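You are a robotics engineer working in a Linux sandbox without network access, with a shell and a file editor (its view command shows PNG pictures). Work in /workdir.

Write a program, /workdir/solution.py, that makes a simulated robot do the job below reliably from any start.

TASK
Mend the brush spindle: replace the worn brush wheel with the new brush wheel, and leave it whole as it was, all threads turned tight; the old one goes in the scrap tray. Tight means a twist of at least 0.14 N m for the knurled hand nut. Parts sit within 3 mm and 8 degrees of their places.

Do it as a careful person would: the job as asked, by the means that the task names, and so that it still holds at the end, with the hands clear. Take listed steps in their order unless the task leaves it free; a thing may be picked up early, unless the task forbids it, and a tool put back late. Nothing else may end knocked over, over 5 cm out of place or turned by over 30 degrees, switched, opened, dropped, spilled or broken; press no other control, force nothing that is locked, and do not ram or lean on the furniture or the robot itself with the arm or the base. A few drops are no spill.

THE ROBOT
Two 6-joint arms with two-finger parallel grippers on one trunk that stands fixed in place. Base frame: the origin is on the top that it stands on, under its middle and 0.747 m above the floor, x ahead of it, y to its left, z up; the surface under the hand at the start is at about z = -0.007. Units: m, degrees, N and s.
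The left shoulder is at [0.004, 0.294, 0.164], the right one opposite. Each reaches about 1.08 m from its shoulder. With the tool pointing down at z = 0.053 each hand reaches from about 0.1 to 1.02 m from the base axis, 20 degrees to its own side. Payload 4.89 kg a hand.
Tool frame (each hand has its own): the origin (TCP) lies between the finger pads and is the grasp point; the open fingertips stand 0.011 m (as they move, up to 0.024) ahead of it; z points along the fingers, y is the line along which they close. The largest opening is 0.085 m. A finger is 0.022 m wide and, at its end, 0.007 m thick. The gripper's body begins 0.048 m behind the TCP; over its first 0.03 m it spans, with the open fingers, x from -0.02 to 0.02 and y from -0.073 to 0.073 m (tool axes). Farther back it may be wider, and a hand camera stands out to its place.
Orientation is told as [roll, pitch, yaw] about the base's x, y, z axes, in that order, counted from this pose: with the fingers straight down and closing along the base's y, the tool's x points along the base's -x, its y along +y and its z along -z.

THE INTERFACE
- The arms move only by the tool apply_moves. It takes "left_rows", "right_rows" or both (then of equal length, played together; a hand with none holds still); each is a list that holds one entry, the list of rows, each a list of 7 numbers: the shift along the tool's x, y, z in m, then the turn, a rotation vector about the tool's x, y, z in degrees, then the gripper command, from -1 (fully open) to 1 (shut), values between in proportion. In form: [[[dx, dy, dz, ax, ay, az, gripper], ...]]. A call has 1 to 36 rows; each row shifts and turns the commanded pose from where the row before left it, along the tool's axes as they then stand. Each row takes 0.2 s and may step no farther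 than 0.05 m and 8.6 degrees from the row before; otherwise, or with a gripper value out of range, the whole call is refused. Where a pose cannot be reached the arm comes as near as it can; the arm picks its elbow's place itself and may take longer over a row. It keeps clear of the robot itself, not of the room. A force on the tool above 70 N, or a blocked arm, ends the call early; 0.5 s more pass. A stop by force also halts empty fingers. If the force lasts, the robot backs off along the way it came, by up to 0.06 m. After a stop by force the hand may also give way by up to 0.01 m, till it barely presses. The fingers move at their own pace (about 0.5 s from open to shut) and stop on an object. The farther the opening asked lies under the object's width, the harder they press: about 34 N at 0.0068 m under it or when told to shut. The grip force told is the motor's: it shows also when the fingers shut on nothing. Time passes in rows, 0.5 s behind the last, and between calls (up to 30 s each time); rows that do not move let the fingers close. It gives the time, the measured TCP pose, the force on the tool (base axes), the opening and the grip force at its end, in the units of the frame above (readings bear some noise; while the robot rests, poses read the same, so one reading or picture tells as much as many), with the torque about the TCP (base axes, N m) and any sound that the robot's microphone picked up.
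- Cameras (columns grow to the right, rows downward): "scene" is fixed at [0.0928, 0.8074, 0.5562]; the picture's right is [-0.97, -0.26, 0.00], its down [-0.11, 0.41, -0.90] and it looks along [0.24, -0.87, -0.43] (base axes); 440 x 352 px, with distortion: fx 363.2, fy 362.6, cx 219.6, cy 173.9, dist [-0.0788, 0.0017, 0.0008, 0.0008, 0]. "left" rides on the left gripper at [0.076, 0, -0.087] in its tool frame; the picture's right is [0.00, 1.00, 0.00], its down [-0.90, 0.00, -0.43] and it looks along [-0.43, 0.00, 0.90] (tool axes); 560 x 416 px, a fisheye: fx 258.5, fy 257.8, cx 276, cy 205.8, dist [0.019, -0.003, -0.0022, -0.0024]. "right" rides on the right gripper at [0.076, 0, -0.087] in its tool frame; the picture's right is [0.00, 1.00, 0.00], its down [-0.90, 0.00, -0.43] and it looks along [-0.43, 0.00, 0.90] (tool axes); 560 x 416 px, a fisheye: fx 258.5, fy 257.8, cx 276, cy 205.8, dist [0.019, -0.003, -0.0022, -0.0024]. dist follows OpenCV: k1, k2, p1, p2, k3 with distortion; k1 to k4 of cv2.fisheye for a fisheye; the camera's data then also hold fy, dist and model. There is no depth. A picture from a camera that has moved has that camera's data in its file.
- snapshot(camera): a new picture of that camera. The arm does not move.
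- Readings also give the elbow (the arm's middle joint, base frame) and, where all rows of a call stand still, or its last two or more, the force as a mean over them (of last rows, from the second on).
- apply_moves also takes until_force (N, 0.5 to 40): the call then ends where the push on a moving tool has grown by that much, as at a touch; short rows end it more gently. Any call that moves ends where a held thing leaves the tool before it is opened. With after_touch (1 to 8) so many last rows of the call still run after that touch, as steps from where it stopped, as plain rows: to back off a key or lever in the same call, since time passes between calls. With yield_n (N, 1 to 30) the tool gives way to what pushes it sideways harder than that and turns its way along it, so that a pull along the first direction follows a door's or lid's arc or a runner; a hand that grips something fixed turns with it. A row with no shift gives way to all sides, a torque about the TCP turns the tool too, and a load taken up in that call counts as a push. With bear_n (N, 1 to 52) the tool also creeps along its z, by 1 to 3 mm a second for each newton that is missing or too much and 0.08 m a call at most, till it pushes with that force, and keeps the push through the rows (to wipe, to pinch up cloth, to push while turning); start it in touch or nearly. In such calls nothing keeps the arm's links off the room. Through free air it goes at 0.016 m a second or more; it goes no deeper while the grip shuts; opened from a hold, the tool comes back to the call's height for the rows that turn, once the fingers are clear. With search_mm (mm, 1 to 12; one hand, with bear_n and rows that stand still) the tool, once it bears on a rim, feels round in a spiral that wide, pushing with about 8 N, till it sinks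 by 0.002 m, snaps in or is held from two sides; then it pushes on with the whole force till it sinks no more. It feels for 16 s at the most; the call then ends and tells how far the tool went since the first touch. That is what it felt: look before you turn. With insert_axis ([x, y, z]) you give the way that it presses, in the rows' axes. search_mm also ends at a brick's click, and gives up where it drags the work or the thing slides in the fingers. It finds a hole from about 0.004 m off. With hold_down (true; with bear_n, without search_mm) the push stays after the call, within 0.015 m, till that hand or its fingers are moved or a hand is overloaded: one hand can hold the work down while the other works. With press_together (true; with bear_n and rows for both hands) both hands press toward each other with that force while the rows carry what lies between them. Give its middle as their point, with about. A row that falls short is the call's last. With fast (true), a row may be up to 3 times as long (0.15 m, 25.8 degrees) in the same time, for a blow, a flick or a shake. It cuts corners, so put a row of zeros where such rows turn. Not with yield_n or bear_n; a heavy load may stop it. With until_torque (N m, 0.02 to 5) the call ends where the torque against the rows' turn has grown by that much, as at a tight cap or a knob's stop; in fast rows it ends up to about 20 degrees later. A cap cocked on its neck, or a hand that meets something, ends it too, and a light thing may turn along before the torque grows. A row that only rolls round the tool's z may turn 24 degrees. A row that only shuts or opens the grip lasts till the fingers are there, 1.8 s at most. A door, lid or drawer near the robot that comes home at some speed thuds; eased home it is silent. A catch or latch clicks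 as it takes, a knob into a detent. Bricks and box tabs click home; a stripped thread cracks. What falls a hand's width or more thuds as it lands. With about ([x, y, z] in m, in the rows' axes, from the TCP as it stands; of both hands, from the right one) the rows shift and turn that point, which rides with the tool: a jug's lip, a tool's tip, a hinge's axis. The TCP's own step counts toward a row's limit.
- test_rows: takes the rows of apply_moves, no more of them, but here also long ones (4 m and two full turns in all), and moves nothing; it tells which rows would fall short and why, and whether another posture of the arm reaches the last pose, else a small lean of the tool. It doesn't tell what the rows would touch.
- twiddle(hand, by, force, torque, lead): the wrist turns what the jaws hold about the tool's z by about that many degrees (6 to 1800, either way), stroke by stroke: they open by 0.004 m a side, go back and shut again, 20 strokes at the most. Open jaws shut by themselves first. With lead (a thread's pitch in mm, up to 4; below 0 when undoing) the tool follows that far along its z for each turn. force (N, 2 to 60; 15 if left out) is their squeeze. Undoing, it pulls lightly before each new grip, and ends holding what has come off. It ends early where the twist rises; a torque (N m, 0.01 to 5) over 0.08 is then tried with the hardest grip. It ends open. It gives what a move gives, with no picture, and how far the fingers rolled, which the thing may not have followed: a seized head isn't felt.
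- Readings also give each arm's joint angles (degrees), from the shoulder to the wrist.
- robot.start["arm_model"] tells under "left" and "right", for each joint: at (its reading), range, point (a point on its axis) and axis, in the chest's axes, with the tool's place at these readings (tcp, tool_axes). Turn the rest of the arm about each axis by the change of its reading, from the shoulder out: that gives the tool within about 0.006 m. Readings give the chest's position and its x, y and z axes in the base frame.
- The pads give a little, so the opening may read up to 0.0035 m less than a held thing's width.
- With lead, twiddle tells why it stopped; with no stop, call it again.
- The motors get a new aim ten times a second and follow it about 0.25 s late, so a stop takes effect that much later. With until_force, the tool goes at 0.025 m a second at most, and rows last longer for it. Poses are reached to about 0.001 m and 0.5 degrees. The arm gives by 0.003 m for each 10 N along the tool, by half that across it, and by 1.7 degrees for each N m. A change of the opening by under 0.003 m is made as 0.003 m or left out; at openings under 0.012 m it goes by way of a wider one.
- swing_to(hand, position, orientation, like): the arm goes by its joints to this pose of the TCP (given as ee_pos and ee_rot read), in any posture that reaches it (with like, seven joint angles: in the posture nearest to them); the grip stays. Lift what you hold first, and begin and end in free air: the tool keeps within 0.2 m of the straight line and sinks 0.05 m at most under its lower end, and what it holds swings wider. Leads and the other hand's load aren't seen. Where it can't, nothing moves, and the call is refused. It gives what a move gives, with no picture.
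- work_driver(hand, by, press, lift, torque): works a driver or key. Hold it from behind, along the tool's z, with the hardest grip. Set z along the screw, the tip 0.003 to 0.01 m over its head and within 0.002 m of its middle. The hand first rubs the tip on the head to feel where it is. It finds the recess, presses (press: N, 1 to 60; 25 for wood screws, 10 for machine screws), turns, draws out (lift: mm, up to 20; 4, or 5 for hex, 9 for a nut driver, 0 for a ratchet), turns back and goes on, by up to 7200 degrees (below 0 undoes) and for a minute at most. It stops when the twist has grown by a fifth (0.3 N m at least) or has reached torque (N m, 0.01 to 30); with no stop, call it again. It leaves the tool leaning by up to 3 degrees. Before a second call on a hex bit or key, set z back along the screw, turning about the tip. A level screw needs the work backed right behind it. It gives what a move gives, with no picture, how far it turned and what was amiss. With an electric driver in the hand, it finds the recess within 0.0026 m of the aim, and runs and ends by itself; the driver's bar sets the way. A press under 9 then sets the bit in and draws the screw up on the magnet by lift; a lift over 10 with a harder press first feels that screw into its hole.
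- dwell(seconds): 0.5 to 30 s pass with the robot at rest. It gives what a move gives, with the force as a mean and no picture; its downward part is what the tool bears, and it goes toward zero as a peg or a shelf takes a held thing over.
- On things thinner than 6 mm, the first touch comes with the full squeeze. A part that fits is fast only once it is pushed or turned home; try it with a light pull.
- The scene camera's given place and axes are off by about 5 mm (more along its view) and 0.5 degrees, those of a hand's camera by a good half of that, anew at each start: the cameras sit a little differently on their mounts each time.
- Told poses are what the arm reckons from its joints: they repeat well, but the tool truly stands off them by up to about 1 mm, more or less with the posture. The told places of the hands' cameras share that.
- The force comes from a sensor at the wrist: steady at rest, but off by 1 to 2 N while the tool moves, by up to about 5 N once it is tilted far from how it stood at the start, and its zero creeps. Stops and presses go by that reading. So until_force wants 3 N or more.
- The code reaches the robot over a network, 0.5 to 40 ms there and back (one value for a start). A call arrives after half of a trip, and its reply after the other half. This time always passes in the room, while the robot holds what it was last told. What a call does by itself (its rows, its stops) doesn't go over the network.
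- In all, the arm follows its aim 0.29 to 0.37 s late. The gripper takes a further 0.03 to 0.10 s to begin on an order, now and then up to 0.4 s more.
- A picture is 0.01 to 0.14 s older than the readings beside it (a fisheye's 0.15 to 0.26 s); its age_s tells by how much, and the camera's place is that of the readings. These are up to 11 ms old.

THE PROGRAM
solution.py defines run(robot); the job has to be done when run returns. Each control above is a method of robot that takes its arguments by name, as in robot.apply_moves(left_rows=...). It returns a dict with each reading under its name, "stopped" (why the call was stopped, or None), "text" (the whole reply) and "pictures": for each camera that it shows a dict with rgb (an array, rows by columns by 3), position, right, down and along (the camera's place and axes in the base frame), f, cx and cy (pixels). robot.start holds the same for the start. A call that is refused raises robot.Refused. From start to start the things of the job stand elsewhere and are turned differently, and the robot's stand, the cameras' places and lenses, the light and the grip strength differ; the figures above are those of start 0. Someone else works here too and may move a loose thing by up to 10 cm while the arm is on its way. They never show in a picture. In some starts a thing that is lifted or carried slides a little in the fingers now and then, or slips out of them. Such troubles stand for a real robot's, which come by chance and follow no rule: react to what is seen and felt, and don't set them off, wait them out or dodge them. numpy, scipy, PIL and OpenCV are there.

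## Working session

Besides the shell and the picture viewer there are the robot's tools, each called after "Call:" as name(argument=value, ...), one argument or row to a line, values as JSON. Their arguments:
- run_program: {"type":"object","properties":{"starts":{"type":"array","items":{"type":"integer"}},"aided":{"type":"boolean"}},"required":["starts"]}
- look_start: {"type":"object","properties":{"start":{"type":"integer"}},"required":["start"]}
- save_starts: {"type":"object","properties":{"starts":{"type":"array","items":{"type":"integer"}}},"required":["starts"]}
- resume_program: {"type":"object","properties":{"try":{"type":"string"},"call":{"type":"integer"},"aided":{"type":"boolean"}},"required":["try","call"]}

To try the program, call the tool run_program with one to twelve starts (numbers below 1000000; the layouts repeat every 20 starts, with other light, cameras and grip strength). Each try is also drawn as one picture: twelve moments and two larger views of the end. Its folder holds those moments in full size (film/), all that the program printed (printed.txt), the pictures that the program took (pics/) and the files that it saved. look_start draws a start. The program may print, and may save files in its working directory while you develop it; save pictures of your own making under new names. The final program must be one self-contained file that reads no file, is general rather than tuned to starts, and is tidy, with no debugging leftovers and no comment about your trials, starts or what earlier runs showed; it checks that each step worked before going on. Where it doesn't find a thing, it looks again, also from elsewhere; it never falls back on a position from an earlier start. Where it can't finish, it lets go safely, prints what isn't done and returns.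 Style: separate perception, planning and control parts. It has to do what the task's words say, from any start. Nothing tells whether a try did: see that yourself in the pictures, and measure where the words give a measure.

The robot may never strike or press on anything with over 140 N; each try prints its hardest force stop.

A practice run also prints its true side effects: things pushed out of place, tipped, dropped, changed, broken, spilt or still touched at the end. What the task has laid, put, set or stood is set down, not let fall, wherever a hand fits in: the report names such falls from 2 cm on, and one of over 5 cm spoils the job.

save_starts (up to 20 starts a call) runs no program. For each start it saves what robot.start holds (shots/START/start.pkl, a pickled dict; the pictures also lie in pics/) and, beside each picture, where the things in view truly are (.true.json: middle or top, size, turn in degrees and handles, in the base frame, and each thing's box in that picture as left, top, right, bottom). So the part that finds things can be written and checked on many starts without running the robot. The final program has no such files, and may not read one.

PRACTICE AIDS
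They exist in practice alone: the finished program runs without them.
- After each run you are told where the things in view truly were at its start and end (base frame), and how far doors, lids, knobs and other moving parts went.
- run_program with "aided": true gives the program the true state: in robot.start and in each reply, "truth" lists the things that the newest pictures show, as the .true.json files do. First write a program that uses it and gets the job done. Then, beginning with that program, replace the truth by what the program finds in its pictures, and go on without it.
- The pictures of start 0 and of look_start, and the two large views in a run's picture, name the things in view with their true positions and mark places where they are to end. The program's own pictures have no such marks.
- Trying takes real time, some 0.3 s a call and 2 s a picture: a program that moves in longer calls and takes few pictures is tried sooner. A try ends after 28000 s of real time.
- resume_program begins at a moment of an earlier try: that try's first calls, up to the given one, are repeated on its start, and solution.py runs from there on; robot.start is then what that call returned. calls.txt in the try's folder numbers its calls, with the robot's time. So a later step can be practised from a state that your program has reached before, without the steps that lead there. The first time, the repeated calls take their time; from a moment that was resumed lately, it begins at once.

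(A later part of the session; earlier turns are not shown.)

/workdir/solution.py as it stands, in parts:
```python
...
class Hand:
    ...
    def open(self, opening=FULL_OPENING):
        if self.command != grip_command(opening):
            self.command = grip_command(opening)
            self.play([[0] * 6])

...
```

```bash
cd /workdir && sed -n 900,1320p solution.py
```

```text
    def grips(self, hold, foot, liked=0.0, yaws=range(-180, 180, 15), **options):
        """Free poses that have a held part upright at `foot`."""
        return self.by_room([hold.pose(foot, yaw) for yaw in yaws], hold.part, liked, **options)

    def rough_grips(self, part, foot, axis):
        """Free poses with the jaws across a part's axis; first those from which it can be righted.

        A part on its head can only be laid on its side at first.
        """
        righting, others, middle = [], [], foot + axis * part.height / 2
        for yaw, lean in product(range(-180, 180, 10), (*LEANS, 15.0, -15.0)):
            if abs(axis @ attitude(yaw)[:, 1]) < 0.14:
                tilt = tilt_toward(part, axis, yaw)
                hold = Hold.tipped(part, tilt, lean)
                enough = abs(hold.lean - lean) > min(0.55 * abs(tilt), 80) - 3
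                (righting if enough else others).append(
                    Pose(middle - attitude(yaw, lean) @ hold.middle, yaw, lean))
        return self.by_room(righting, part)[:6] + self.by_room(others, part)

    def viewpoints(self, place):
        """Free poses, well apart, from which the open hand sees a place past the spindle."""
        cameras, aside = [], min(apart(place, self.spindle), 0.08)
        stances = [*product([0.0], LEANS), *product((0.08, -0.08), (-10.0, -30.0))]
        for height, (side, lean), yaw in product((0.09, 0.15), stances, range(0, 360, 45)):
            pose = Pose(place + turn(yaw * UP) @ (0.0, side, height), yaw, lean).unwound()
            if (apart(0.7 * place + 0.3 * pose.camera, self.spindle) > aside and pose.in_range()
                    and all(apart(pose.camera, other) > 0.07 for other in cameras)
                    and self.clearance(pose, FULL_OPENING) > CLEAR):
                cameras.append(pose.camera)
                yield pose

    def parking_places(self, hold, liked, avoided=()):
        """Poses for setting a part down with room to take it again, nearest places first."""
        columns = np.vstack([BODY, self.clutter + (0, 0, OVERHANG, 0), self.things(),
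                             *[(x, y, hold.part.radius, z) for x, y, z in avoided]])
        room = (cdist(self.bare, columns[:, :2]) - columns[:, 2]).min(axis=1) - hold.part.radius
        way = np.linalg.norm(self.bare - self.spindle[:2], axis=1)
        out = np.linalg.norm(self.bare - SHOULDER[:2], axis=1)
        fit = (room > 0.038) & (way > 0.15) & (out > 0.29) & (out < 0.72)
        cost = way + 5 * self.far_out(self.bare)
        for place in self.bare[fit][np.argsort(cost[fit])]:
            grips = partial(self.grips, foot=at_height(place, self.table), liked=liked,
                            yaws=liked + np.arange(0, 360, 45), least=0.025)
            if grips(Hold.planned(hold.part)):
                yield from grips(hold)[:1]

    def route(self, start, goal, opening, hold=None):
        """Poses that lead up, across and down to the goal, and how much room that way lacks.

        It is the lowest and plainest way with room to spare, or else the least cramped one.
        """
        middle = start.toward(goal, 0.5)
        away = unit(at_height(middle.tcp - SHOULDER, 0.0))
        wide = middle.shifted(away * max(0.0, 0.4 - apart(middle.tcp, SHOULDER)))
        turn_midway, turn_in_the_open = ([replace(start, tcp=place), replace(goal, tcp=place)]
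                                         for place in (wide.tcp, OPEN_AIR))
        heights = np.arange(min(max(start.tcp[2], goal.tcp[2]), self.table + 0.27),
                            self.table + 0.37, 0.03)
        cramped = []
        for height, detour in chain(product(heights, ([], [wide], turn_midway)),
                                    product(heights, [turn_in_the_open])):
            stops = [pose.raised(height) for pose in (start, *detour, goal)]
            wanted = min(stops[0].wrist()[2], stops[-1].wrist()[2], CLEAR) - 0.001
            lacks = [max(wanted - self.clearance(pose, opening, hold), 0.0)
                     for a, b in zip(stops, stops[1:]) for pose in a.way_to(b)]
            if not any(lacks):
                return stops + [goal], 0.0
            cramped.append((stops, lacks))
        stops, lacks = min(cramped, key=lambda way: max(way[1]) + 0.2 * sum(way[1]))
        return stops + [goal], max(lacks)


def chart_bench(views, cap):
    """The bench as the views show it, or None if the tray or the new wheel is not in them."""
    spindle = cap - CAP.seat * UP
    bench = Bench(spindle, plate_yaw(views, spindle))
    bench.tray = find_tray(views, bench.table)
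    wheels = likely_places(views, NEW, bench.table)
    if bench.tray is None or not wheels:
        return None
    bench.loose[NEW] = wheels[0]
    bench.map_clutter(*bare_table(views, bench.table))
    return bench


# Places from which the hand overlooks the table: the usual ones, then further ones.
LOOKOUTS = (((0.36, 0.36, 0.44), (0.33, 0.18, 0.44), (0.30, 0.02, 0.40)),
            ((0.48, -0.02, 0.36), (0.50, 0.20, 0.42), (0.48, 0.48, 0.42)))
# Poses round the end cap's top from which the camera's mount is measured: shift, yaw, lean.
MOUNT_VIEWS = (((0.0, 0.0, 0.11), 0, 0), ((0.0, 0.0, 0.04), -90, 0), ((0.04, 0.06, 0.04), 0, 0),
               ((0.04, -0.06, 0.04), 0, 0), ((0.01, 0.0, 0.04), 0, 30), ((0.0, 0.0, 0.04), 90, 0),
               ((0.0, 0.0, 0.04), 0, 0))


# =======================================================================================
# Control: the hand
# =======================================================================================

MOST_ROWS = 36
ROW_TURN = 8.4
ROW_ROLL = 23.9
BRISK, GENTLE, SLOW, CREEP = 0.04, 0.012, 0.005, 0.002     # lengths of a row
TOUCH, PUSH = 5.0, 12.0                                    # N


def grip_command(opening):
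    return float(np.clip(1 - 2 * opening / FULL_OPENING, -1, 1))


class Hand:
    """One arm, moved by poses in the base frame."""

    def __init__(self, robot, side):
        self.robot, self.side = robot, side
        self.reply = robot.start
        self.command = grip_command(self.opening)
        self.aim, self.aim_axes = self.tcp, self.axes      # the commanded pose
        self.mount = np.zeros(6)
        self.sounds = ""

    def read(self, name):
        return np.array(self.reply[f"{self.side}_{name}"], float)

    @property
    def opening(self):
        return float(self.read("opening"))

    @property
    def tcp(self):
        return self.read("ee_pos")

    @property
    def axes(self):
        return attitude(*self.read("ee_rot")[::-1])

    @property
    def last_joint(self):
        return self.read("joint angles")[-1]

    @property
    def pose(self):
        """The commanded pose, from which all rows count."""
        _, lean, yaw = Rotation.from_matrix(self.aim_axes @ FINGERS_DOWN).as_euler("xyz", True)
        natural = self.last_joint - self.read("joint angles")[0]
        return Pose(self.aim, natural + wrap(yaw - natural), lean)

    def correct_aim(self, share):
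        """Draw the reckoned commanded pose toward the measured one, which scatters round it."""
        self.aim = self.aim + share * (self.tcp - self.aim)
        self.aim_axes = self.aim_axes @ turn(share * turn_between(self.aim_axes, self.axes))

    def rows_through(self, poses, step, angle=ROW_TURN):
        """Rows that lead through the poses."""
        rows, last = [], self.pose
        tcp, axes = self.aim, self.aim_axes
        for pose in poses:
            swing = np.hypot(pose.yaw - last.yaw, pose.lean - last.lean)
            way = np.linalg.norm(pose.tcp - last.tcp)
            if way < 1e-4 and swing < 0.05 and pose is not poses[-1]:
                continue
            count = int(max(way / step, swing / (angle - 0.3))) + 1
            for index in range(1, count + 1):
                next_pose = last.toward(pose, index / count)
                vector = turn_between(axes, next_pose.axes)
                vector *= min(1.0, angle / max(np.linalg.norm(vector), 1e-9))
                rows.append([*(axes.T @ (next_pose.tcp - tcp)), *vector])
                tcp, axes = next_pose.tcp, axes @ turn(vector)
            last = pose
        return rows

    def _argument(self, rows):
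        return {f"{self.side}_rows": [[[*map(float, row), self.command] for row in rows]]}

    def play(self, rows, **limits):
        """Run the rows; True if something stopped them."""
        for first in range(0, len(rows), MOST_ROWS):
            batch = rows[first:first + MOST_ROWS]
            self.reply = self.robot.apply_moves(**self._argument(batch), **limits)
            self.sounds += str(self.reply.get("heard") or "")
            for row in batch:
                self.aim = self.aim + self.aim_axes @ row[:3]
                self.aim_axes = self.aim_axes @ turn(row[3:])
            if self.reply["stopped"]:
                self.aim = at_height(self.aim, self.tcp[2])
            if ("yield_n" in limits or np.linalg.norm(self.tcp - self.aim) > 0.003
                    or np.linalg.norm(turn_between(self.axes, self.aim_axes)) > 2.0):
                self.correct_aim(1.0)
            if self.reply["stopped"]:
                return True
        return False

    def can_follow(self, poses):
        rows = self.rows_through(poses, step=0.2, angle=45.0)
        return "fall short" not in self.robot.test_rows(**self._argument(rows))["text"]

    def move(self, *poses, step=BRISK):
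        """Go through free air."""
        if self.play(self.rows_through(poses, step)):
            raise Trouble(self.reply["stopped"])
        if np.linalg.norm(self.tcp - poses[-1].tcp) > 0.012:
            raise Trouble("the arm fell short of its goal")
        self.correct_aim(0.2)

    def feel(self, pose, force, step=SLOW, **limits):
        """Go slowly toward a pose; True if a push of `force` was met on the way."""
        return self.play(self.rows_through([pose], step), until_force=force, **limits)

    def approach(self, pose):
        """Come down slowly on a pose; True if nothing was in the way."""
        self.feel(pose, TOUCH)
        return self.tcp[2] < pose.tcp[2] + 0.002

    def roll(self, angle, advance=0.0, **limits):
        """Turn about the tool's axis, clockwise from above if positive; True if stopped."""
        count = int(abs(angle) / ROW_ROLL) + 1
        return self.play([[0, 0, advance / count, 0, 0, angle / count]] * count, **limits)

    def open(self, opening=FULL_OPENING):
        if self.command != grip_command(opening):
            self.command = grip_command(opening)
            self.play([[0] * 6])

    def shut_on(self, part):
        """True if the fingers have the part. Empty ones stop short: they lengthen as they shut."""
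        self.open(part.width - 0.006)
        if self.opening > part.width - 0.003:
            self.open(0.0)
        return self.holds(part)

    def holds(self, part):
        return self.command == 1.0 and abs(self.opening - part.width) < 0.003

    def rest(self):
        self.reply = self.robot.dwell(seconds=0.5)

    def look(self):
        """A picture, taken once the arm has come to rest."""
        self.rest()
        return View(self.robot.snapshot(camera=self.side)["pictures"][self.side], self.mount)


# =======================================================================================
# Control: the job
# =======================================================================================

ATTEMPTS = 8
HOVER = 0.05
OVERLOOK = PIN_TOP + 0.04  # height of the empty hand over the spindle
SLIDE = 0.008              # a part may slide this far in the fingers; no thing is as thin
STROKE = 2 * ROLL_LIMIT
TIGHT = 0.30               # N m; the task asks for 0.14
# What to try when a part catches on the end of the shaft: shifts along and across the
# fingers' width, and a twist.
NUDGES = ((0, 0, 0), (0, 0, 9), (0, 0, -9), (0.0012, 0, 0), (-0.0012, 0, 0), (0, 0.0012, 0),
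          (0, -0.0012, 0), (0, 0, 18), (0, 0, 27), (0, 0, -18), (0, 0, -27))


class Job:
    def __init__(self, robot):
        self.hand, self.idle_hand = Hand(robot, "left"), Hand(robot, "right")
        self.setbacks = (Trouble, robot.Refused, np.linalg.LinAlgError)
        self.bench = None
        self.hold = None

    def steps(self):
        """Each step can be begun anew after a setback."""
        yield "find the spindle, the tray and the new wheel", self.survey
        for part in (CAP, NUT, FLANGE, BUFFING, SPACER):
            yield f"take off the {part.name}", partial(self.strip, part)
        yield "lay the worn brush wheel in the scrap tray", self.scrap
        yield "fit the new brush wheel", partial(self.fit, NEW)
        yield "fit the spacer and the buffing wheel", self.fit_spacer_and_wheel
        yield "fit the clamp flange", partial(self.fit, FLANGE)
        yield "screw the hand nut tight", self.fit_nut
        yield "press the end cap on", self.fit_cap
        yield "make sure that the worn brush wheel is still in the tray", self.scrap

    def attempt(self, step):
        """Do a step, clearing up after each setback; True if it worked."""
        for count in range(ATTEMPTS):
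            try:
                if count:
                    self.recover()
                step()
                return True
            except self.setbacks as setback:
                print(f"Setback: {setback}")
        return False

    def recover(self):
        """Empty the hand, lift it clear and see whether the stand is still in its place."""
        hand, bench = self.hand, self.bench
        if bench is None:
            return
        if self.hold and apart(self.held_foot, bench.spindle) < 0.01:
            on_thread = self.hold.part is NUT and self.held_height < THREAD_TOP + 0.0025
            if on_thread or not hand.holds(self.hold.part) or not self.lift_off():
                self.leave_on_spindle()
        if self.hold and hand.opening > 0.004:
            self.park()
        self.let_go()
        self.sight_on_spindle(max(bench.stack, key=bench.stack.get))

    def give_up(self):
        """Let go safely: if the part cannot be parked, lower it till it rests on something."""
        hand = self.hand
        if not self.attempt(self.recover):
            with suppress(*self.setbacks):
                if self.hold:
                    hand.feel(hand.pose.at(self.bench.table), TOUCH, CREEP)
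                self.let_go()

    @property
    def held_foot(self):
        return self.hold.foot_at(self.hand.pose)

    @property
    def held_height(self):
        return self.held_foot[2] - self.bench.table

    # ----- getting about -----

    def travel(self, goal):
        """Go round whatever is in the way, gently with a part, and by feel where unsure."""
        hand, hold, bench = self.hand, self.hold, self.bench
        way, lack = bench.route(hand.pose, goal, hand.opening, hold)
        step, arrived = GENTLE if hold else BRISK, True
        if lack > CLEAR / 2 or (hold is None and bench.far_out(goal.tcp)):
            arrived = not any(hand.feel(pose, TOUCH if pose is goal else PUSH) for pose in way)
            hand.correct_aim(0.5)
        elif (way[-2].tcp[2] > goal.tcp[2] + 0.005
              and bench.clearance(goal, hand.opening, hold) < CLEAR):
            hand.move(*way[:-1], step=step)
            arrived = hand.approach(goal)
        else:
            hand.move(*way, step=step)
        if not arrived:
            raise Trouble("something was in the way")

    def can_reach(self, pose):
        hand = self.hand
        way, lack = self.bench.route(hand.pose, pose.shifted(HOVER * UP), hand.opening, self.hold)
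        return lack < 2 * CLEAR and hand.can_follow(way + [pose])

    def reachable(self, poses):
        """The first of some poses that the arm can go to, or None."""
        return next(filter(self.can_reach, islice(poses, 10)), None)

    def first_reachable(self, poses):
        pose = self.reachable(poses)
        if pose is None:
            raise Trouble("no free pose was within the arm's reach")
        return pose

    # ----- finding things -----

    def look_round(self):
        """Views of the whole table; asked for more, it adds views from further places."""
        hand, views = self.hand, []
        for lookouts in LOOKOUTS:
            hand.open()
            for place in lookouts:
                goal = Pose(np.array(place))
                if self.bench:
                    self.travel(goal)
                else:
                    hand.move(hand.pose.at(goal.tcp[2]), goal)
                views.append(hand.look())
            yield views

    def survey(self):
        self.idle_hand.move(Pose(RIGHT_PARK))
        for views in self.look_round():
            cap = find_spindle(views)
            if cap is not None and chart_bench(views, cap):
                break
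        else:
            raise Trouble("the spindle, the tray or the new wheel was not seen")
        self.bench = chart_bench(views, self.measure_cap(cap, views))
        if self.bench is None:
            raise Trouble("the tray or the new wheel was not seen")

    def measure_cap(self, cap, far_views):
        """The end cap's foot by sight and touch; this also corrects the camera's mount."""
        hand, views = self.hand, []
        for shift, yaw, lean in MOUNT_VIEWS:
            hand.play(hand.rows_through([Pose(cap + CAP.height * UP + shift, yaw, lean)], BRISK))
            views.append(hand.look())
        _, cap = calibrate(views + far_views, cap)
        hand.move(Pose(cap + (ON_CAP + 0.008) * UP))
        hand.open(0.0)
        if not hand.feel(hand.pose.shifted(-0.018 * UP), 3.5, CREEP / 2):
            raise Trouble("the end cap was not felt where it was seen")
        hand.mount, cap = calibrate(views, at_height(cap, hand.tcp[2] - ON_CAP), height_known=True)
        hand.move(hand.pose.shifted(0.02 * UP))
        for view in far_views:
            view.remount(hand.mount)
        return cap

    def see_tray(self):
        """Find the tray anew; True if the worn wheel is seen to lie in it."""
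        bench = self.bench
        for views in self.look_round():
            tray = find_tray(views, bench.table)
            if tray:
                bench.tray = tray
                foot = bench.loose.get(WORN)
                return (foot is not None and bench.in_tray(foot, margin=0.035)
                        and any(colour_match(view, WORN, foot) > 0.25 for view in views))
        raise Trouble("the scrap tray was not seen")

    def sight_on_spindle(self, part):
        """Whether a part is seen on the spindle. Follows the stand if two views show it moved."""
        hand, bench = self.hand, self.bench
        hand.open()
        elsewhere = []
        for yaw in (0.0, 70.0, -70.0):
            self.travel(Pose(bench.spindle + OVERLOOK * UP, yaw))
            seen = locate_part(hand.look(), part, bench.spindle, bench.spindle_levels(part))
            if seen is None:
                continue
```

```bash
cd /workdir && sed -n 1320,1702p solution.py
```

```text
                continue
            if abs(seen.foot[2] - bench.seat(part)[2]) < 0.003:
                if any(apart(seen.foot, foot) < 0.0015 for foot in elsewhere):
                    bench.spindle = at_height(seen.foot, bench.table)
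                elsewhere.append(seen.foot)
            if apart(seen.foot, bench.spindle) < 0.0025:
                bench.put(part, seen.foot)
                return True
        return False

    def sight_loose(self, part, place):
        """Look for a part near a place and note where it is; gives the sighting if upright."""
        view = self.hand.look()
        seen = locate_part(view, part, place, self.bench.levels(part, place))
        self.bench.loose.pop(part, None)
        if seen is None:
            return None
        self.bench.put(part, seen.foot)
        return None if seen.support < part.upright or wrong_way_up(view, part, seen) else seen

    def sight_tipped(self, part, place):
        """Look from up to three sides for a part near a place; gives the sighting or None."""
        views = []
        for pose in islice(filter(self.can_reach, self.bench.viewpoints(place)), 3):
            self.travel(pose)
            views.append(self.hand.look())
        return locate_tipped(views, part, place)

    def whereabouts(self, part):
        """Places on the table at which something looks like a lost part; far ones last."""
        bench, places = self.bench, []
        for views in self.look_round():
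            places = [foot for foot in likely_places(views, part, bench.table)
                      if not bench.is_taken(foot)
                      and not any(shows_mat(view, part, foot) for view in views)]
            yield from islice(filterfalse(bench.far_out, places), 4)
        yield from islice(filter(bench.far_out, places), 3)

    def see_hold(self):
        """Correct the hold by a picture; gives the size of the correction."""
        hand, hold = self.hand, self.hold
        view = hand.look()
        self.check_hold()
        foot = hand.tcp + hand.axes @ hold.foot
        seen = sight_held_part(view, hold.part, foot, hand.pose.yaw)
        if seen.support < 0.42:
            raise Trouble(f"the {hold.part.name} sits askew in the fingers")
        self.hold = replace(hold, foot=hand.axes.T @ (seen.foot - hand.tcp))
        return apart(seen.foot, foot)

    def check_hold(self):
        if not self.hand.holds(self.hold.part):
            raise Trouble(f"the {self.hold.part.name} slipped in the fingers")

    # ----- gripping and letting go -----

    def grip(self, part, foot, yaw):
        """Come down on a part and shut the fingers; True if they have it."""
        hand, hold = self.hand, Hold.planned(part)
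        pose = hold.pose(foot, yaw)
        hand.move(pose.shifted(0.03 * UP))
        if part.keyed:
            hold = replace(hold, corner=bore_corner(hand.look(), part, foot) - yaw)
        hand.open(part.width + 0.018)
        if not (hand.approach(pose) and hand.shut_on(part)):
            self.let_go()
            return False
        self.hold = replace(hold, foot=hand.axes.T @ (foot - hand.tcp) * [1, 0, 1])
        return True

    def grip_on_spindle(self, part):
        """Grip a part if it is on the spindle; False if it is not."""
        bench = self.bench
        if part in bench.loose:
            return False
        if self.sight_on_spindle(part) or part in bench.stack:
            foot = bench.spindle + bench.stack[part] * UP
            pose = self.first_reachable(bench.grips(Hold.planned(part), foot, ignored=["spindle"]))
            self.travel(pose.at(bench.table + OVERLOOK))
            if self.grip(part, foot, pose.yaw):
                if part in (BUFFING, WORN):
                    bench.corners.setdefault(part, self.hold.corner + pose.yaw)
                return True
        bench.forget(part)
        return False

    def grip_upright(self, part, foot):
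        """Grip a part that lies flat near a place; True if the fingers have it."""
        for _ in range(3):
            pose = self.reachable(self.bench.grips(Hold.planned(part), foot))
            if pose is None:
                break
            self.travel(pose.shifted(HOVER * UP))
            seen = self.sight_loose(part, foot)
            if seen is None:
                break
            if np.linalg.norm(seen.foot - foot) < 0.008 and self.grip(part, seen.foot, pose.yaw):
                return True
            foot = seen.foot
        return False

    def grip_roughly(self, part, place):
        """Grip and lift a part that lies tipped or cramped near a place; True if that worked."""
        hand = self.hand
        seen = self.sight_tipped(part, place)
        pose = seen and self.reachable(self.bench.rough_grips(part, seen.foot, seen.axes[:, 2]))
        if pose is None:
            return False
        hand.open(part.width + 0.018)
        self.travel(pose.shifted(HOVER * UP))
        if hand.feel(pose.shifted(-0.003 * UP), 3.5, CREEP):
            lengthening = fingertip_reach(part.width) - fingertip_reach(hand.opening)
            hand.move(hand.pose.shifted(lengthening * UP))
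        if not hand.shut_on(part) or hand.feel(pose.shifted(HOVER * UP), PUSH):
            self.let_go()
            return False
        self.hold = Hold.tipped(part, tilt_toward(part, seen.axes[:, 2], pose.yaw), pose.lean)
        return True

    def pick_up(self, part):
        """Find a loose part and grip it; one that lies awkwardly is first put straight."""
        loose = self.bench.loose
        self.hand.open()
        last_seen = [loose[part]] if part in loose else []
        for place in chain(last_seen, self.whereabouts(part)):
            if self.grip_upright(part, place):
                return
            if self.grip_roughly(part, loose.pop(part, place)):
                self.park()
                if self.grip_upright(part, loose[part]):
                    return
        raise Trouble(f"the {part.name} was not found where it can be gripped")

    def let_go(self):
        """Open a little, rise clear, then open fully."""
        hand, bench = self.hand, self.bench
        self.hold = None
        hand.open(hand.opening + 0.018)
        height = bench.table + OVERLOOK
        if apart(hand.tcp, bench.spindle) > 0.03:
            height = min(height, hand.tcp[2] + HOVER)
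        if height > hand.tcp[2] + 0.002:
            hand.move(hand.pose.at(height))
        hand.open()

    def leave_on_spindle(self):
        self.bench.put(self.hold.part, self.held_foot)
        self.let_go()

    def touch_down(self, pose):
        """Lower the held part till it touches; gives how far above the pose that was."""
        hand = self.hand
        self.travel(pose.shifted(0.04 * UP))
        if not (hand.feel(pose.shifted(0.016 * UP), TOUCH)
                or hand.feel(pose.shifted(-0.016 * UP), 4.0, CREEP)):
            raise Trouble(f"the {self.hold.part.name} did not come to stand")
        if hand.opening < 0.004:
            raise Trouble(f"the {self.hold.part.name} slipped out of the fingers")
        return hand.tcp[2] - pose.tcp[2]

    def leave_lying(self):
        part, foot = self.hold.part, self.held_foot
        self.let_go()
        if not self.sight_loose(part, foot):
            raise Trouble(f"the {part.name} is not where it was set down")

    def park(self):
        """Set the held part down on a free spot.

        A touch far too early means that something lies there, unless it is just as early at
        the next spot, as when a spacer clings under the part.
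        """
        hand, bench, expected, tried = self.hand, self.bench, 0.0, []
        for _ in range(4):
            pose = self.first_reachable(bench.parking_places(self.hold, hand.pose.yaw, tried))
            early = self.touch_down(pose)
            if early < SLIDE or abs(early - expected) < 0.003:
                return self.leave_lying()
            expected = early
            tried.append(self.held_foot)
        raise Trouble(f"no free spot was found for the {self.hold.part.name}")

    # ----- taking the stack apart -----

    def lift_off(self):
        """Draw the held part straight up off the spindle; True if it came."""
        hand, part = self.hand, self.hold.part
        clear = hand.pose.shifted((self.bench.above_pin(part) - self.held_foot) * UP)
        if part is CAP:
            stopped = hand.play(hand.rows_through([clear], CREEP))
        else:
            stopped = hand.feel(clear, PUSH)
        return not stopped and hand.holds(part)

    def fetch(self, part):
        """Take a part from wherever it is."""
        if not self.grip_on_spindle(part):
            return self.pick_up(part)
        if part is NUT:
            self.unscrew()
        if not self.lift_off():
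            self.check_hold()
            raise Trouble(f"the {part.name} did not come off the spindle")
        self.bench.forget(part)

    def regrip_nut(self, roll):
        """Take the nut anew with the last joint at the given angle."""
        hand = self.hand
        if abs(hand.last_joint - roll) < 10:
            return
        pose = Pose(at_height(self.bench.spindle, hand.pose.tcp[2])).rolled_to(roll)
        hand.open(NUT.width + 0.012)
        hand.roll(hand.pose.yaw - pose.yaw)
        hand.move(pose)
        hand.shut_on(NUT)
        self.check_hold()
        self.hold = replace(self.hold, foot=self.hold.foot * [0, 0, 1])

    def resists_pull(self):
        """Whether what is held stays where it is under a light pull."""
        hand = self.hand
        start = hand.pose
        resists = hand.feel(start.shifted(0.004 * UP), 4.0, CREEP / 2)
        self.check_hold()
        if resists:
            hand.move(start)
        return resists

    def unscrew(self):
        for _ in range(12):
            if self.held_height > THREAD_TOP - 0.001 and not self.resists_pull():
                return
            self.regrip_nut(-ROLL_LIMIT)
            if self.hand.roll(-STROKE, -PITCH * STROKE / 360):
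                raise Trouble("the hand nut did not turn")
        raise Trouble("the hand nut did not come off its thread")

    def strip(self, part):
        if part is SPACER and self.bench.stands_on_spacer(BUFFING):
            self.bench.forget(SPACER)
        else:
            self.fetch(part)
            self.park()

    def scrap(self):
        """Lay the worn wheel in the tray, till it is seen to lie there."""
        bench = self.bench
        for _ in range(3):
            if self.see_tray():
                return
            self.fetch(WORN)
            poses = bench.grips(self.hold, bench.tray[0], self.hand.pose.yaw, ignored=["tray"])
            if self.touch_down(self.first_reachable(poses)) > SLIDE:
                raise Trouble("the worn brush wheel did not reach the floor of the tray")
            self.leave_lying()
        raise Trouble("the worn brush wheel is not in the tray")

    # ----- building it up again -----

    def bring_over_pin(self):
        """Carry the held part to above the pin, turned as it has to go on."""
        bench, part = self.bench, self.hold.part
        self.see_hold()
        if part is NUT:
            yaw = Pose(bench.seat(NUT)).rolled_to(ROLL_LIMIT).yaw
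        else:
            yaws = (bench.shaft_corner - self.hold.corner + np.arange(0, 360, 60) if part.keyed
                    else np.arange(0, 360, 15))
            yaw = self.first_reachable(
                bench.grips(self.hold, bench.seat(part), yaws=yaws, ignored=["spindle"])).yaw
        self.travel(self.hold.pose(bench.above_pin(part), yaw))
        if self.see_hold() > 0.0012:
            raise Trouble(f"the {part.name} slid in the fingers")
        self.hand.move(self.hold.pose(bench.above_pin(part) - 0.006 * UP, yaw))

    def slide_down(self, depth):
        """Lower the held part till it stops; True if its foot has then reached `depth`."""
        hand = self.hand
        for force, limits in [(TOUCH, {})] + 4 * [(PUSH, {"yield_n": 3.0})]:
            before = self.held_height
            beyond = hand.pose.shifted((min(depth - before, 0.0) - 0.006) * UP)
            touched = hand.feel(beyond, force, CREEP, **limits)
            self.check_hold()
            if not touched and self.held_height < depth - 0.003:
                raise Trouble(f"the {self.hold.part.name} found nothing to rest on")
            if self.held_height < depth + 0.0022:
                return True
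            if limits and before - self.held_height < 0.001:
                break
        return False

    def thread_on(self, part, depth):
        """Bring a part from wherever it is down the spindle, till its foot rests at `depth`."""
        hand, bench = self.hand, self.bench
        if not self.grip_on_spindle(part):
            self.pick_up(part)
            self.bring_over_pin()
        yaw = hand.pose.yaw
        for along, across, twist in NUDGES:
            if twist and not part.keyed:
                continue
            if along or across or twist:
                foot = bench.spindle + turn(yaw * UP) @ (along, across, self.held_height + 0.004)
                hand.feel(hand.pose.shifted(0.004 * UP), PUSH)
                hand.feel(self.hold.pose(foot, yaw + twist), TOUCH)
            if self.slide_down(depth):
                return
            if self.held_height < SHAFT_TOP - 0.008:
                break
        if part is not CAP and self.held_height < depth + SLIDE:
            self.leave_on_spindle()
            raise Trouble(f"the {part.name} stopped short or slid, and needs a new grip")
        raise Trouble(f"the {part.name} did not go down the shaft")

    def fit(self, part):
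        self.thread_on(part, part.seat)
        self.leave_on_spindle()

    def fit_spacer_and_wheel(self):
        """A spacer that clings under the wheel goes on with it; the wheel's height proves it."""
        bench = self.bench
        if not bench.stands_on_spacer(BUFFING) and BUFFING not in bench.stack:
            self.fit(SPACER)
        self.fit(BUFFING)

    def fit_nut(self):
        hand = self.hand
        self.thread_on(NUT, THREAD_TOP)
        for stroke in range(12):
            self.regrip_nut(ROLL_LIMIT)
            if hand.roll(STROKE, PITCH * STROKE / 360, until_torque=0.09) and self.tighten():
                break
            if stroke == 0 and not self.resists_pull():
                self.lift_off()
                raise Trouble("the hand nut did not take its thread")
        else:
            raise Trouble("the hand nut did not come tight")
        if self.held_height > NUT.seat + 0.003:
            self.unscrew()
            raise Trouble("the hand nut jammed above its seat")
        self.leave_on_spindle()

    def tighten(self):
        """Turn on in small steps as far as the wrist can; True once the twist is reached."""
        hand = self.hand
        while hand.last_joint > -ROLL_LIMIT:
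            hand.roll(4.0 if hand.read("ft_torque")[2] < 0.6 * TIGHT else 1.0)
            self.check_hold()
            if hand.read("ft_torque")[2] > TIGHT:
                hand.rest()
                if hand.read("ft_torque")[2] > 0.9 * TIGHT:
                    return True
        return False

    def fit_cap(self):
        """Set the cap on the pin, then press on it with the shut fingers till it snaps."""
        hand = self.hand
        hand.sounds = ""
        self.thread_on(CAP, CAP.seat + 0.002)
        self.leave_on_spindle()
        top = replace(hand.pose, tcp=self.bench.seat(CAP) + ON_CAP * UP)
        hand.open(0.0)
        hand.move(top.shifted(0.006 * UP))
        for force in (15, 25, 40):
            hand.feel(top.shifted(-0.02 * UP), force, CREEP)
            if "snap" in hand.sounds:
                break
        hand.move(top.shifted(0.1 * UP))
        hand.open()
        if "snap" not in hand.sounds:
            self.fetch(CAP)
            raise Trouble("the end cap did not snap on")


def run(robot):
    job = Job(robot)
    steps = list(job.steps())
    for index, (name, step) in enumerate(steps):
        if not job.attempt(step):
            job.give_up()
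            print("Not done: " + "; ".join(name for name, _ in steps[index:]))
            return
    print("The spindle is mended and the worn wheel lies in the scrap tray.")
```

```bash
cd /workdir && cat dev/build.sh dev/final.sh dev/ed.py dev/res.sh dev/at.sh dev/tr.sh; cat src/z_dev.py; echo ------; cat dev/z_trials.py; echo ------; cat dev/z_cap.py; ls runs/045_start106 runs/047_start106 runs/047_start106/pics; cat runs/045_start106/printed.txt | head -40; sed -n 170,200p runs/045_start106/calls.txt | cut -c1-200
```

```text
cd /workdir; cat src/a_head.py src/b_see.py src/c_plan.py src/d_hand.py src/e_job.py src/z_dev.py > solution.py; python3 -m pyflakes solution.py 2>/dev/null; python3 -c "compile(open('solution.py').read(),'s','exec')"
cd /workdir; cat src/a_head.py src/b_see.py src/c_plan.py src/d_hand.py src/e_job.py | grep -v '^ *note(\|^ *log(' > solution.py; python3 -c "compile(open('solution.py').read(),'s','exec')"; awk 'length > 100 {print FILENAME": "FNR": "$0}' solution.py; wc -l solution.py
def sub(path, old, new, n=1):
    s=open(path).read(); assert s.count(old)>=1,(path,old); open(path,'w').write(s.replace(old,new) if n==0 else s.replace(old,new,n))
def between(path, a, b, new):
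    s=open(path).read(); i=s.index(a); j=s.index(b,i) if b else len(s); open(path,'w').write(s[:i]+new+s[j:])
A,B,C,D,E,Z='src/a_head.py','src/b_see.py','src/c_plan.py','src/d_hand.py','src/e_job.py','src/z_dev.py'
for d in "$@"; do echo -n $d; grep "^TRIAL\|^LIES\|^RESULT\|^SETUP" $d/log.txt | tr '\n' ' ' | sed 's/TRIAL/\n/g; s/SETUP/\nSETUP/g; s/RESULT [a-z ]*/=> /g; s/truth //g; s/ yaw [-0-9.]*//g; s/ brush wheel//g; s/LIES//g; s/ snap [0-9]*//g; s/ call//g; s/clamp //g' | cut -c1-110; echo; done
# usage: at.sh run call before after
grep -v "^ \|^Trace\|^$\|SNAP\|>rest" runs/$1/log.txt | grep -B$3 -A$4 "^$2 " | sed 's/stopped in row/r/; s/(left hand): the force on the tool changed by[^|{]*/force /; s/(left hand): //; s/; the commanded pose[^|{]*/ /; s/^\([0-9]* t[0-9.]*\) [a-z_>]*>\([a-z_]*>[a-z_]*\) /\1 \2 /; s/  */ /g' | cut -c1-190
# usage: tr.sh run fromcall lines
sed -n "/^TRIAL.* call $2 /,/^RESULT/p" runs/$1/log.txt | grep "^TIPPED\|^NOTE table\|^PRINT\|^LIES\|shut_on\|STOP" | sed 's/stopped in row/r/; s/(left hand): the force on the tool changed by[^|{]*/force /; s/(left hand): //; s/; the commanded pose[^|{]*/ /; s/^\([0-9]*\) t[0-9.]* [a-z_>]*>\([a-z_]*>[a-z_]*\) /\1 \2 /; s/  */ /g; s/F \[[^]]*\] Tz [-0-9.]*//; s/NOTE //' | tr -d "'" | cut -c1-150 | head -$3; echo


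import pickle, time, traceback, sys
_T0 = time.time()
_LOG = open("log.txt", "w")
_STATE = {"truth": {}, "n": 0, "snap": 0, "t": 0}
def log(*a):
    print(*a, file=_LOG, flush=True)
def _f(x, k=1, d=1):
    return "[" + " ".join(f"{v*k:.{d}f}" for v in np.ravel(x)) + "]"
_NAMES = {"end cap": "end cap", "hand nut": "knurled hand nut", "spacer": "brass spacer", "lower spacer": "brass spacer"}
_print = print
def print(*a, **k):
    if not k:
        _print("PRINT", *a, file=_LOG, flush=True); a = (_STATE["n"], str(a[0])[:130])
    _print(*a, **k)
def note(tag, part, seen, expected):
    if seen is None:
        return log("NOTE", tag, part.name, f"snap {_STATE['snap'] - 1}", "UNSEEN")
    t = _STATE["truth"].get(_NAMES.get(part.name, part.name))
    err = "" if t is None else f"vs truth {_f(seen.foot + part.height / 2 * UP - t['centre'], 1000)} tilt {t['tilt']} yaw {t['yaw']}"
    log("NOTE", tag, part.name, f"snap {_STATE['snap'] - 1}", _f(seen.foot - expected, 1000), f"sup {seen.support:.2f}", err)
def _truth(part):
    t = _STATE["truth"].get(_NAMES.get(part.name, part.name))
    return t and f"truth {_f(t['centre'], 1000, 0)} tilt {t['tilt']} yaw {t['yaw']}"
class Proxy:
    def __init__(s, r):
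        s.r = r; s.start = r.start; s.Refused = r.Refused; s.last = r.start
    def __getattr__(s, name):
        def call(**kw):
            who = ">".join(f.name for f in traceback.extract_stack()[-6:-1] if f.name not in ("run", "play", "<module>", "_run"))
            out = getattr(s.r, name)(**kw)
            _STATE["n"] += 1
            if "truth" in out:
                _STATE["truth"] = {t["name"]: t for t in out["truth"]}
            if name == "snapshot":
                pic = dict(out["pictures"][kw["camera"]]); L = s.last
                pic.update(ee_pos=L["left_ee_pos"], ee_rot=L["left_ee_rot"], opening=L["left_opening"], truth=out.get("truth"), who=who, mount=_STATE["job"].hand.mount, hold=_STATE["job"].hold and astuple(_STATE["job"].hold), spindle=_STATE["job"].bench and _STATE["job"].bench.spindle)
                pickle.dump(pic, open(f"s{_STATE['snap']:03d}.pkl", "wb")); log(_STATE["n"], "SNAP", _STATE["snap"], who); _STATE["snap"] += 1
            elif name == "test_rows":
                log(_STATE["n"], "TEST", out["text"][:150].replace("\n", " "))
            else:
                s.last = L = out
                extra = {a: b for a, b in L.items() if not a.startswith(("left", "right", "chest", "stopped")) and a not in ("text", "pictures", "truth", "time", "arm_model")}
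                hold = _STATE["job"].hold; w = ""
                t = hold and _STATE["truth"].get(_NAMES.get(hold.part.name, hold.part.name))
                if t:
                    R = attitude(*L["left_ee_rot"][::-1]); H = turn(L["left_ee_rot"][2] * UP)
                    w = f"| in hand {_f(H.T @ (np.array(t['centre']) - hold.part.height / 2 * UP - L['left_ee_pos'] - R @ hold.foot), 1000)} t{t['tilt']}"
                log(_STATE["n"], f"t{L['time']}", who[-38:], _f(L["left_ee_pos"], 1000), _f(L["left_ee_rot"]), "F", _f(L.get("left_mean force", L["left_wrist_force"])), "Tz", L["left_ft_torque"][2], "op", L["left_opening"], L["left_gripper_force"], ("STOP " + L["stopped"][:130]) if L["stopped"] else "", extra or "", w)
            return out
        return call
_run = run
_init = Job.__init__
def _init2(self, robot):
    _STATE["job"] = self; _init(self, robot)
Job.__init__ = _init2
def run(robot):
    p = Proxy(robot)
    try:
        _run(p)
    except Exception as e:
        log(traceback.format_exc()); print("FAILED", repr(e)[:200])
        if isinstance(e, Trouble):
            _STATE["job"].hand.look()
    print(f"robot {p.last['time']} s, real {time.time() - _T0:.0f} s, calls {_STATE['n']}")
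_locate_tipped = locate_tipped
def locate_tipped(views, part, place):
    seen = _locate_tipped(views, part, place)
    log("TIPPED", part.name, _f(place, 1000), _STATE["snap"] - len(views), len(views), seen and (_f(seen.foot, 1000), _f(seen.axes[:, 2], 1, 2), round(seen.support, 2)), _truth(part))
    return seen
------

def print(*a, **k):
    _print("PRINT", *a, file=_LOG, flush=True) if not k else _print(*a, **k)
def _run(robot):
    global ATTEMPTS
    job = Job(robot); hand = job.hand
    rng = np.random.default_rng(int(abs(robot.start["left_ee_pos"][0] * 1e4 + robot.start["left_wrist_force"][0] * 10)) + SEED)
    for name, step in list(job.steps())[:6]:
        log("STEP", name)
        if not job.attempt(step):
            return
    bench = job.bench; ATTEMPTS = 2
    yaw = _STATE["truth"].get("spindle stand", {"yaw": bench.shaft_corner - 30})["yaw"]
    def edge(out):
        sides = [turn((yaw + a) * UP) @ (h + out, rng.uniform(-0.03, 0.03), 0) + bench.spindle for a, h in ((0, .075), (90, .06), (180, .075), (270, .06))]
        return max(sides, key=lambda p: min(apart(p, q) for q in bench.loose.values()) - 0.3 * p[0])
    def ring(r):
        return bench.spindle + turn(rng.uniform(0, 360) * UP) @ (r, 0, 0)
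    def release(place, z):
        for dz in np.arange(0, 0.2, 0.01):
            poses = bench.grips(job.hold, at_height(place, bench.table + z + dz), least=0.003)
            poses = [p for p in poses if bench.clearance(p.shifted(0.011 * UP), 0.05, job.hold) > 0.003]
            if poses: break
        job.travel(job.first_reachable(poses))
    def on_edge():
        hold = replace(job.hold, lean=82.0); job.hold = hold
        pose = job.first_reachable(p.shifted(0.04 * UP) for p in bench.parking_places(hold, 0.0) if (p.shifted(0.04 * UP).balls(0.03) @ [0, 0, 1, -1]).min() > bench.table + 0.005 and abs(p.axes[:, 2] @ unit(p.wrist()[0][2] - p.wrist()[0][1])) < 0.6)
        job.travel(pose.shifted(0.1 * UP)); hand.feel(pose, 8.0)
    trials = [("edge", SPACER, on_edge), ("edge", SPACER, on_edge),
              ("plate edge", NEW, lambda: release(bench.spindle + 0.099 * unit(edge(0.0) - bench.spindle), 0.025)),
              ("plate edge", FLANGE, lambda: release(edge(rng.uniform(0.002, 0.015)), 0.025)),
              ("plate edge", SPACER, lambda: release(edge(rng.uniform(0.002, 0.012)), 0.025)),
              ("plate", SPACER, lambda: release(ring(0.063), 0.03)),
              ("in tray", SPACER, lambda: release(bench.tray[0] + turn(bench.tray[1] * UP) @ (rng.uniform(0.02, 0.05), 0, 0), 0.03)),
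              ("tray rim", BUFFING, lambda: release(bench.tray[0] + turn(bench.tray[1] * UP) @ (rng.uniform(0.04, 0.1), 0, 0), 0.04)),
              ("on flange", BUFFING, lambda: release(bench.loose[FLANGE] + turn(rng.uniform(0, 360) * UP) @ (0.03, 0, 0), 0.04))]
    lost = set()
    for index in rng.permutation(len(trials)):
        name, part, go = trials[index]
        if part in lost or (ONLY and name not in ONLY): continue
        try:
            if not job.attempt(lambda: job.fetch(part)):
                lost.add(part); continue
            go()
            hand.open(hand.opening + 0.012); hand.rest(); job.hold = None
            hand.move(hand.pose.shifted(0.06 * UP))
            log("TRIAL", name, part.name, "call", _STATE["n"], "snap", _STATE["snap"])
            job.recover()
            log("LIES", _truth(part))
            ok = job.attempt(lambda: (job.fetch(part), job.park()))
            log("RESULT", name, part.name, ok, "call", _STATE["n"], _truth(part))
            if not ok: lost.add(part); job.give_up()
        except (Trouble, KeyError) as e:
            log("SETUP FAILED", name, part.name, e); job.give_up()
SEED = 1
ONLY = ("plate", "plate edge")
------

def print(*a, **k):
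    _print("PRINT", *a, file=_LOG, flush=True) if not k else _print(*a, **k)
def _run(robot):
    global ATTEMPTS
    job = Job(robot); hand = job.hand
    rng = np.random.default_rng(int(abs(robot.start["left_ee_pos"][0] * 1e4)))
    for name, step in list(job.steps())[:3]:
        log("STEP", name)
        if not job.attempt(step):
            return
    bench = job.bench; ATTEMPTS = 4; lost = set()
    for part in (CAP, NUT, CAP, CAP, NUT, CAP, CAP):
        if part in lost: continue
        try:
            if not job.attempt(lambda: job.fetch(part)):
                lost.add(part); continue
            job.hold = replace(job.hold, lean=rng.uniform(35, 55))
            job.travel(job.first_reachable(bench.parking_places(job.hold, 0.0)).shifted(rng.uniform(0.05, 0.12) * UP))
            hand.move(replace(hand.pose, lean=hand.pose.lean + 20))
            hand.open(hand.opening + 0.012); hand.rest(); job.hold = None
            hand.move(replace(hand.pose, lean=30))
            log("TRIAL", "drop", part.name, "call", _STATE["n"], "snap", _STATE["snap"])
            job.recover()
            log("LIES", _truth(part))
            ok = job.attempt(lambda: (job.fetch(part), job.park()))
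            log("RESULT", "drop", part.name, ok, "call", _STATE["n"], _truth(part))
            if not ok: lost.add(part); job.give_up()
        except (Trouble, KeyError) as e:
            log("SETUP FAILED", part.name, e); job.give_up()
    for name, step in list(job.steps())[10:12]:
        log("STEP", name); log("TRIAL", name, job.attempt(step), _truth(NUT))
runs/045_start106:
calls.txt
film
film.png
pics
printed.txt
solution.py

runs/047_start106:
calls.txt
film
film.png
pics
printed.txt
solution.py

runs/047_start106/pics:
213_left.json
213_left.png
214_left.json
214_left.png
Setback: stopped in row 14 (left hand): the held thing left the tool; the commanded pose is now the measured one
Setback: the buffing wheel was not found where it can be gripped
Setback: the buffing wheel was not found where it can be gripped
Setback: the buffing wheel was not found where it can be gripped
Setback: the buffing wheel was not found where it can be gripped
Setback: the buffing wheel was not found where it can be gripped
Setback: the buffing wheel was not found where it can be gripped
Setback: the buffing wheel was not found where it can be gripped
Not done: take off the buffing wheel; take off the spacer; lay the worn brush wheel in the scrap tray; fit the new brush wheel; fit the spacer and the buffing wheel; fit the clamp flange; screw the hand nut tight; press the end cap on; make sure that the worn brush wheel is still in the tray
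170 251.2 s apply_moves
171 252.2 s dwell
172 252.3 s snapshot
173 255.9 s apply_moves
174 256.9 s dwell
175 257.0 s snapshot
176 260.4 s apply_moves
177 261.4 s dwell
178 261.5 s snapshot
179 261.9 s test_rows
180 265.1 s apply_moves
181 266.2 s dwell
182 266.2 s snapshot
183 267.2 s apply_moves
184 268.2 s dwell
185 268.3 s snapshot
186 269.3 s apply_moves
187 271.2 s apply_moves
188 272.3 s apply_moves
189 273.3 s apply_moves
190 274.3 s apply_moves
191 274.4 s test_rows
192 275.2 s apply_moves
193 276.2 s dwell
194 276.3 s snapshot
195 277.3 s apply_moves
196 278.3 s dwell
197 278.4 s snapshot
198 279.4 s apply_moves
199 281.5 s apply_moves
200 282.5 s apply_moves
```

```bash
cd /workdir && ls runs/045_start106/pics | head -150 | tr '\n' ' '; cat runs/047_start106/printed.txt | head -40
```

```text
000_left.json 000_left.png 000_right.json 000_right.png 000_scene.json 000_scene.png 005_left.json 005_left.png 008_left.json 008_left.png 012_left.json 012_left.png 015_left.json 015_left.png 019_left.json 019_left.png 023_left.json 023_left.png 026_left.json 026_left.png 029_left.json 029_left.png 033_left.json 033_left.png 037_left.json 037_left.png 047_left.json 047_left.png 068_left.json 068_left.png 072_left.json 072_left.png 1000_left.json 1000_left.png 1003_left.json 1003_left.png 1006_left.json 1006_left.png 1009_left.json 1009_left.png 1012_left.json 1012_left.png 1015_left.json 1015_left.png 1018_left.json 1018_left.png 1022_left.json 1022_left.png 1025_left.json 1025_left.png 1034_left.json 1034_left.png 1037_left.json 1037_left.png 1046_left.json 1046_left.png 1049_left.json 1049_left.png 1058_left.json 1058_left.png 1062_left.json 1062_left.png 1067_left.json 1067_left.png 1083_left.json 1083_left.png 1089_left.json 1089_left.png 1096_left.json 1096_left.png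 1100_left.json 1100_left.png 1103_left.json 1103_left.png 1112_left.json 1112_left.png 1115_left.json 1115_left.png 1124_left.json 1124_left.png 1127_left.json 1127_left.png 1136_left.json 1136_left.png 1140_left.json 1140_left.png 1144_left.json 1144_left.png 1157_left.json 1157_left.png 1161_left.json 1161_left.png 1164_left.json 1164_left.png 1167_left.json 1167_left.png 1170_left.json 1170_left.png 1173_left.json 1173_left.png 1176_left.json 1176_left.png 1180_left.json 1180_left.png 1183_left.json 1183_left.png 1192_left.json 1192_left.png 1195_left.json 1195_left.png 1204_left.json 1204_left.png 1207_left.json 1207_left.png 1216_left.json 1216_left.png 1220_left.json 1220_left.png 1224_left.json 1224_left.png 1241_left.json 1241_left.png 1247_left.json 1247_left.png 1253_left.json 1253_left.png 1257_left.json 1257_left.png 1260_left.json 1260_left.png 1269_left.json 1269_left.png 1273_left.json 1273_left.png 1282_left.json 1282_left.png 1285_left.json 1285_left.png 1294_left.json 1294_left.png 1298_left.json 1298_left.png 1302_left.json 1302_left.png 1315_left.json 1315_left.png 146_left.json 146_left.png 150_left.json 150_left.png {'name': 'black brush wheel', 'centre': [0.295, 0.136, 0.049], 'size': [0.091, 0.091, 0.025], 'yaw': -112.0, 'tilt': 0}
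{'name': 'new brush wheel', 'centre': [0.328, 0.328, 0.005], 'size': [0.091, 0.091, 0.025], 'yaw': -162.0, 'tilt': 0}
{'name': 'buffing wheel', 'centre': [0.284, -0.023, 0.005], 'size': [0.091, 0.091, 0.025], 'yaw': 171.0, 'tilt': 180}
{'name': 'worn brush wheel', 'centre': [0.295, 0.135, 0.085], 'size': [0.091, 0.091, 0.025], 'yaw': -112.0, 'tilt': 0}
[0.3001, 0.0198, 0.3993]
```

```bash
cd /workdir && python -c "
from PIL import Image
ims=[Image.open(f'runs/045_start106/pics/{n}_left.png') for n in ('178','182','185','146')]
W=Image.new('RGB',(1120,832))
for i,m in enumerate(ims): W.paste(m,((i%2)*560,(i//2)*416))
W.save('dev/flip0.png')
"; sed -n 150,178p runs/045_start106/calls.txt; cat runs/047_start106/solution.py; grep -n "note(\|log(" src/[a-e]*.py
```

```text
150 221.0 s apply_moves
151 222.1 s apply_moves
152 222.9 s apply_moves
153 226.9 s apply_moves
154 227.1 s test_rows
155 230.3 s apply_moves
156 231.3 s apply_moves
157 232.5 s apply_moves
158 234.2 s apply_moves
159 235.2 s dwell
160 235.2 s snapshot
161 236.4 s apply_moves
162 237.4 s dwell
163 237.4 s snapshot
164 240.3 s apply_moves
165 241.3 s dwell
166 241.3 s snapshot
167 246.1 s apply_moves
168 247.2 s dwell
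169 247.2 s snapshot
170 251.2 s apply_moves
171 252.2 s dwell
172 252.3 s snapshot
173 255.9 s apply_moves
174 256.9 s dwell
175 257.0 s snapshot
176 260.4 s apply_moves
177 261.4 s dwell
178 261.5 s snapshot
def run(robot):
    for t in robot.snapshot(camera='left')['truth']:
        if 'wheel' in t['name']: print({k:v for k,v in t.items() if k in ('name','centre','size','tilt','yaw')})
    print(robot.dwell(seconds=.5)['left_ee_pos'])
src/b_see.py:21:        red, green, blue = np.log(colours + 6.0).T
src/b_see.py:233:    red, green, blue = np.moveaxis(np.log(colours + 6.0), -1, 0)
src/e_job.py:86:        log("ROUTE", len(way), round(lack, 3))
src/e_job.py:103:        log("REACH", len(way), round(lack, 3))
src/e_job.py:181:            note("spindle", part, seen, bench.seat(part))
src/e_job.py:197:        note("table", part, seen, place)
src/e_job.py:229:        note("hold", hold.part, seen, foot)
src/e_job.py:343:        note("set", self.hold.part, Sighting(hand.tcp, None, 0), pose.tcp)
src/e_job.py:469:            note("lower", self.hold.part, Sighting(self.held_foot, None, 0), self.bench.spindle + depth * UP)
src/e_job.py:524:        note("nut", NUT, Sighting(self.held_foot, None, 0), self.bench.seat(NUT))
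src/e_job.py:553:            note("cap " + hand.sounds, CAP, Sighting(hand.tcp, None, 0), top.tcp)
src/e_job.py:567:        log("STEP", name)Traceback (most recent call last):
  File "<string>", line 3, in <module>
    ims=[Image.open(f'runs/045_start106/pics/{n}_left.png') for n in ('178','182','185','146')]
         ~~~~~~~~~~^^^^^^^^^^^^^^^^^^^^^^^^^^^^^^^^^^^^^^^^
    fp = builtins.open(filename, "rb")
FileNotFoundError: [Errno 2] No such file or directory: 'runs/045_start106/pics/178_left.png'
```

View /workdir/dev/flip0.png

```text
The path /workdir/dev/flip0.png does not exist. Please provide a valid path.
```

```bash
cd /workdir && ls runs/045_start106/pics | grep png | grep '^[12][0-9][0-9]_' | tr '\n' ' '
```

```text
146_left.png 150_left.png 170_left.png 174_left.png 179_left.png 192_left.png 195_left.png 199_left.png 202_left.png 205_left.png 209_left.png 212_left.png 216_left.png 219_left.png 229_left.png 232_left.png 242_left.png 245_left.png 254_left.png 259_left.png 263_left.png 281_left.png 288_left.png 295_left.png 299_left.png 
```

```bash
cd /workdir && python -c "
from PIL import Image
ims=[Image.open(f'runs/045_start106/pics/{n}_left.png') for n in ('212','216','219','254')]
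W=Image.new('RGB',(1120,832))
for i,m in enumerate(ims): W.paste(m,((i%2)*560,(i//2)*416))
W.save('dev/flip0.png')
"
```

```text
(no output)
```

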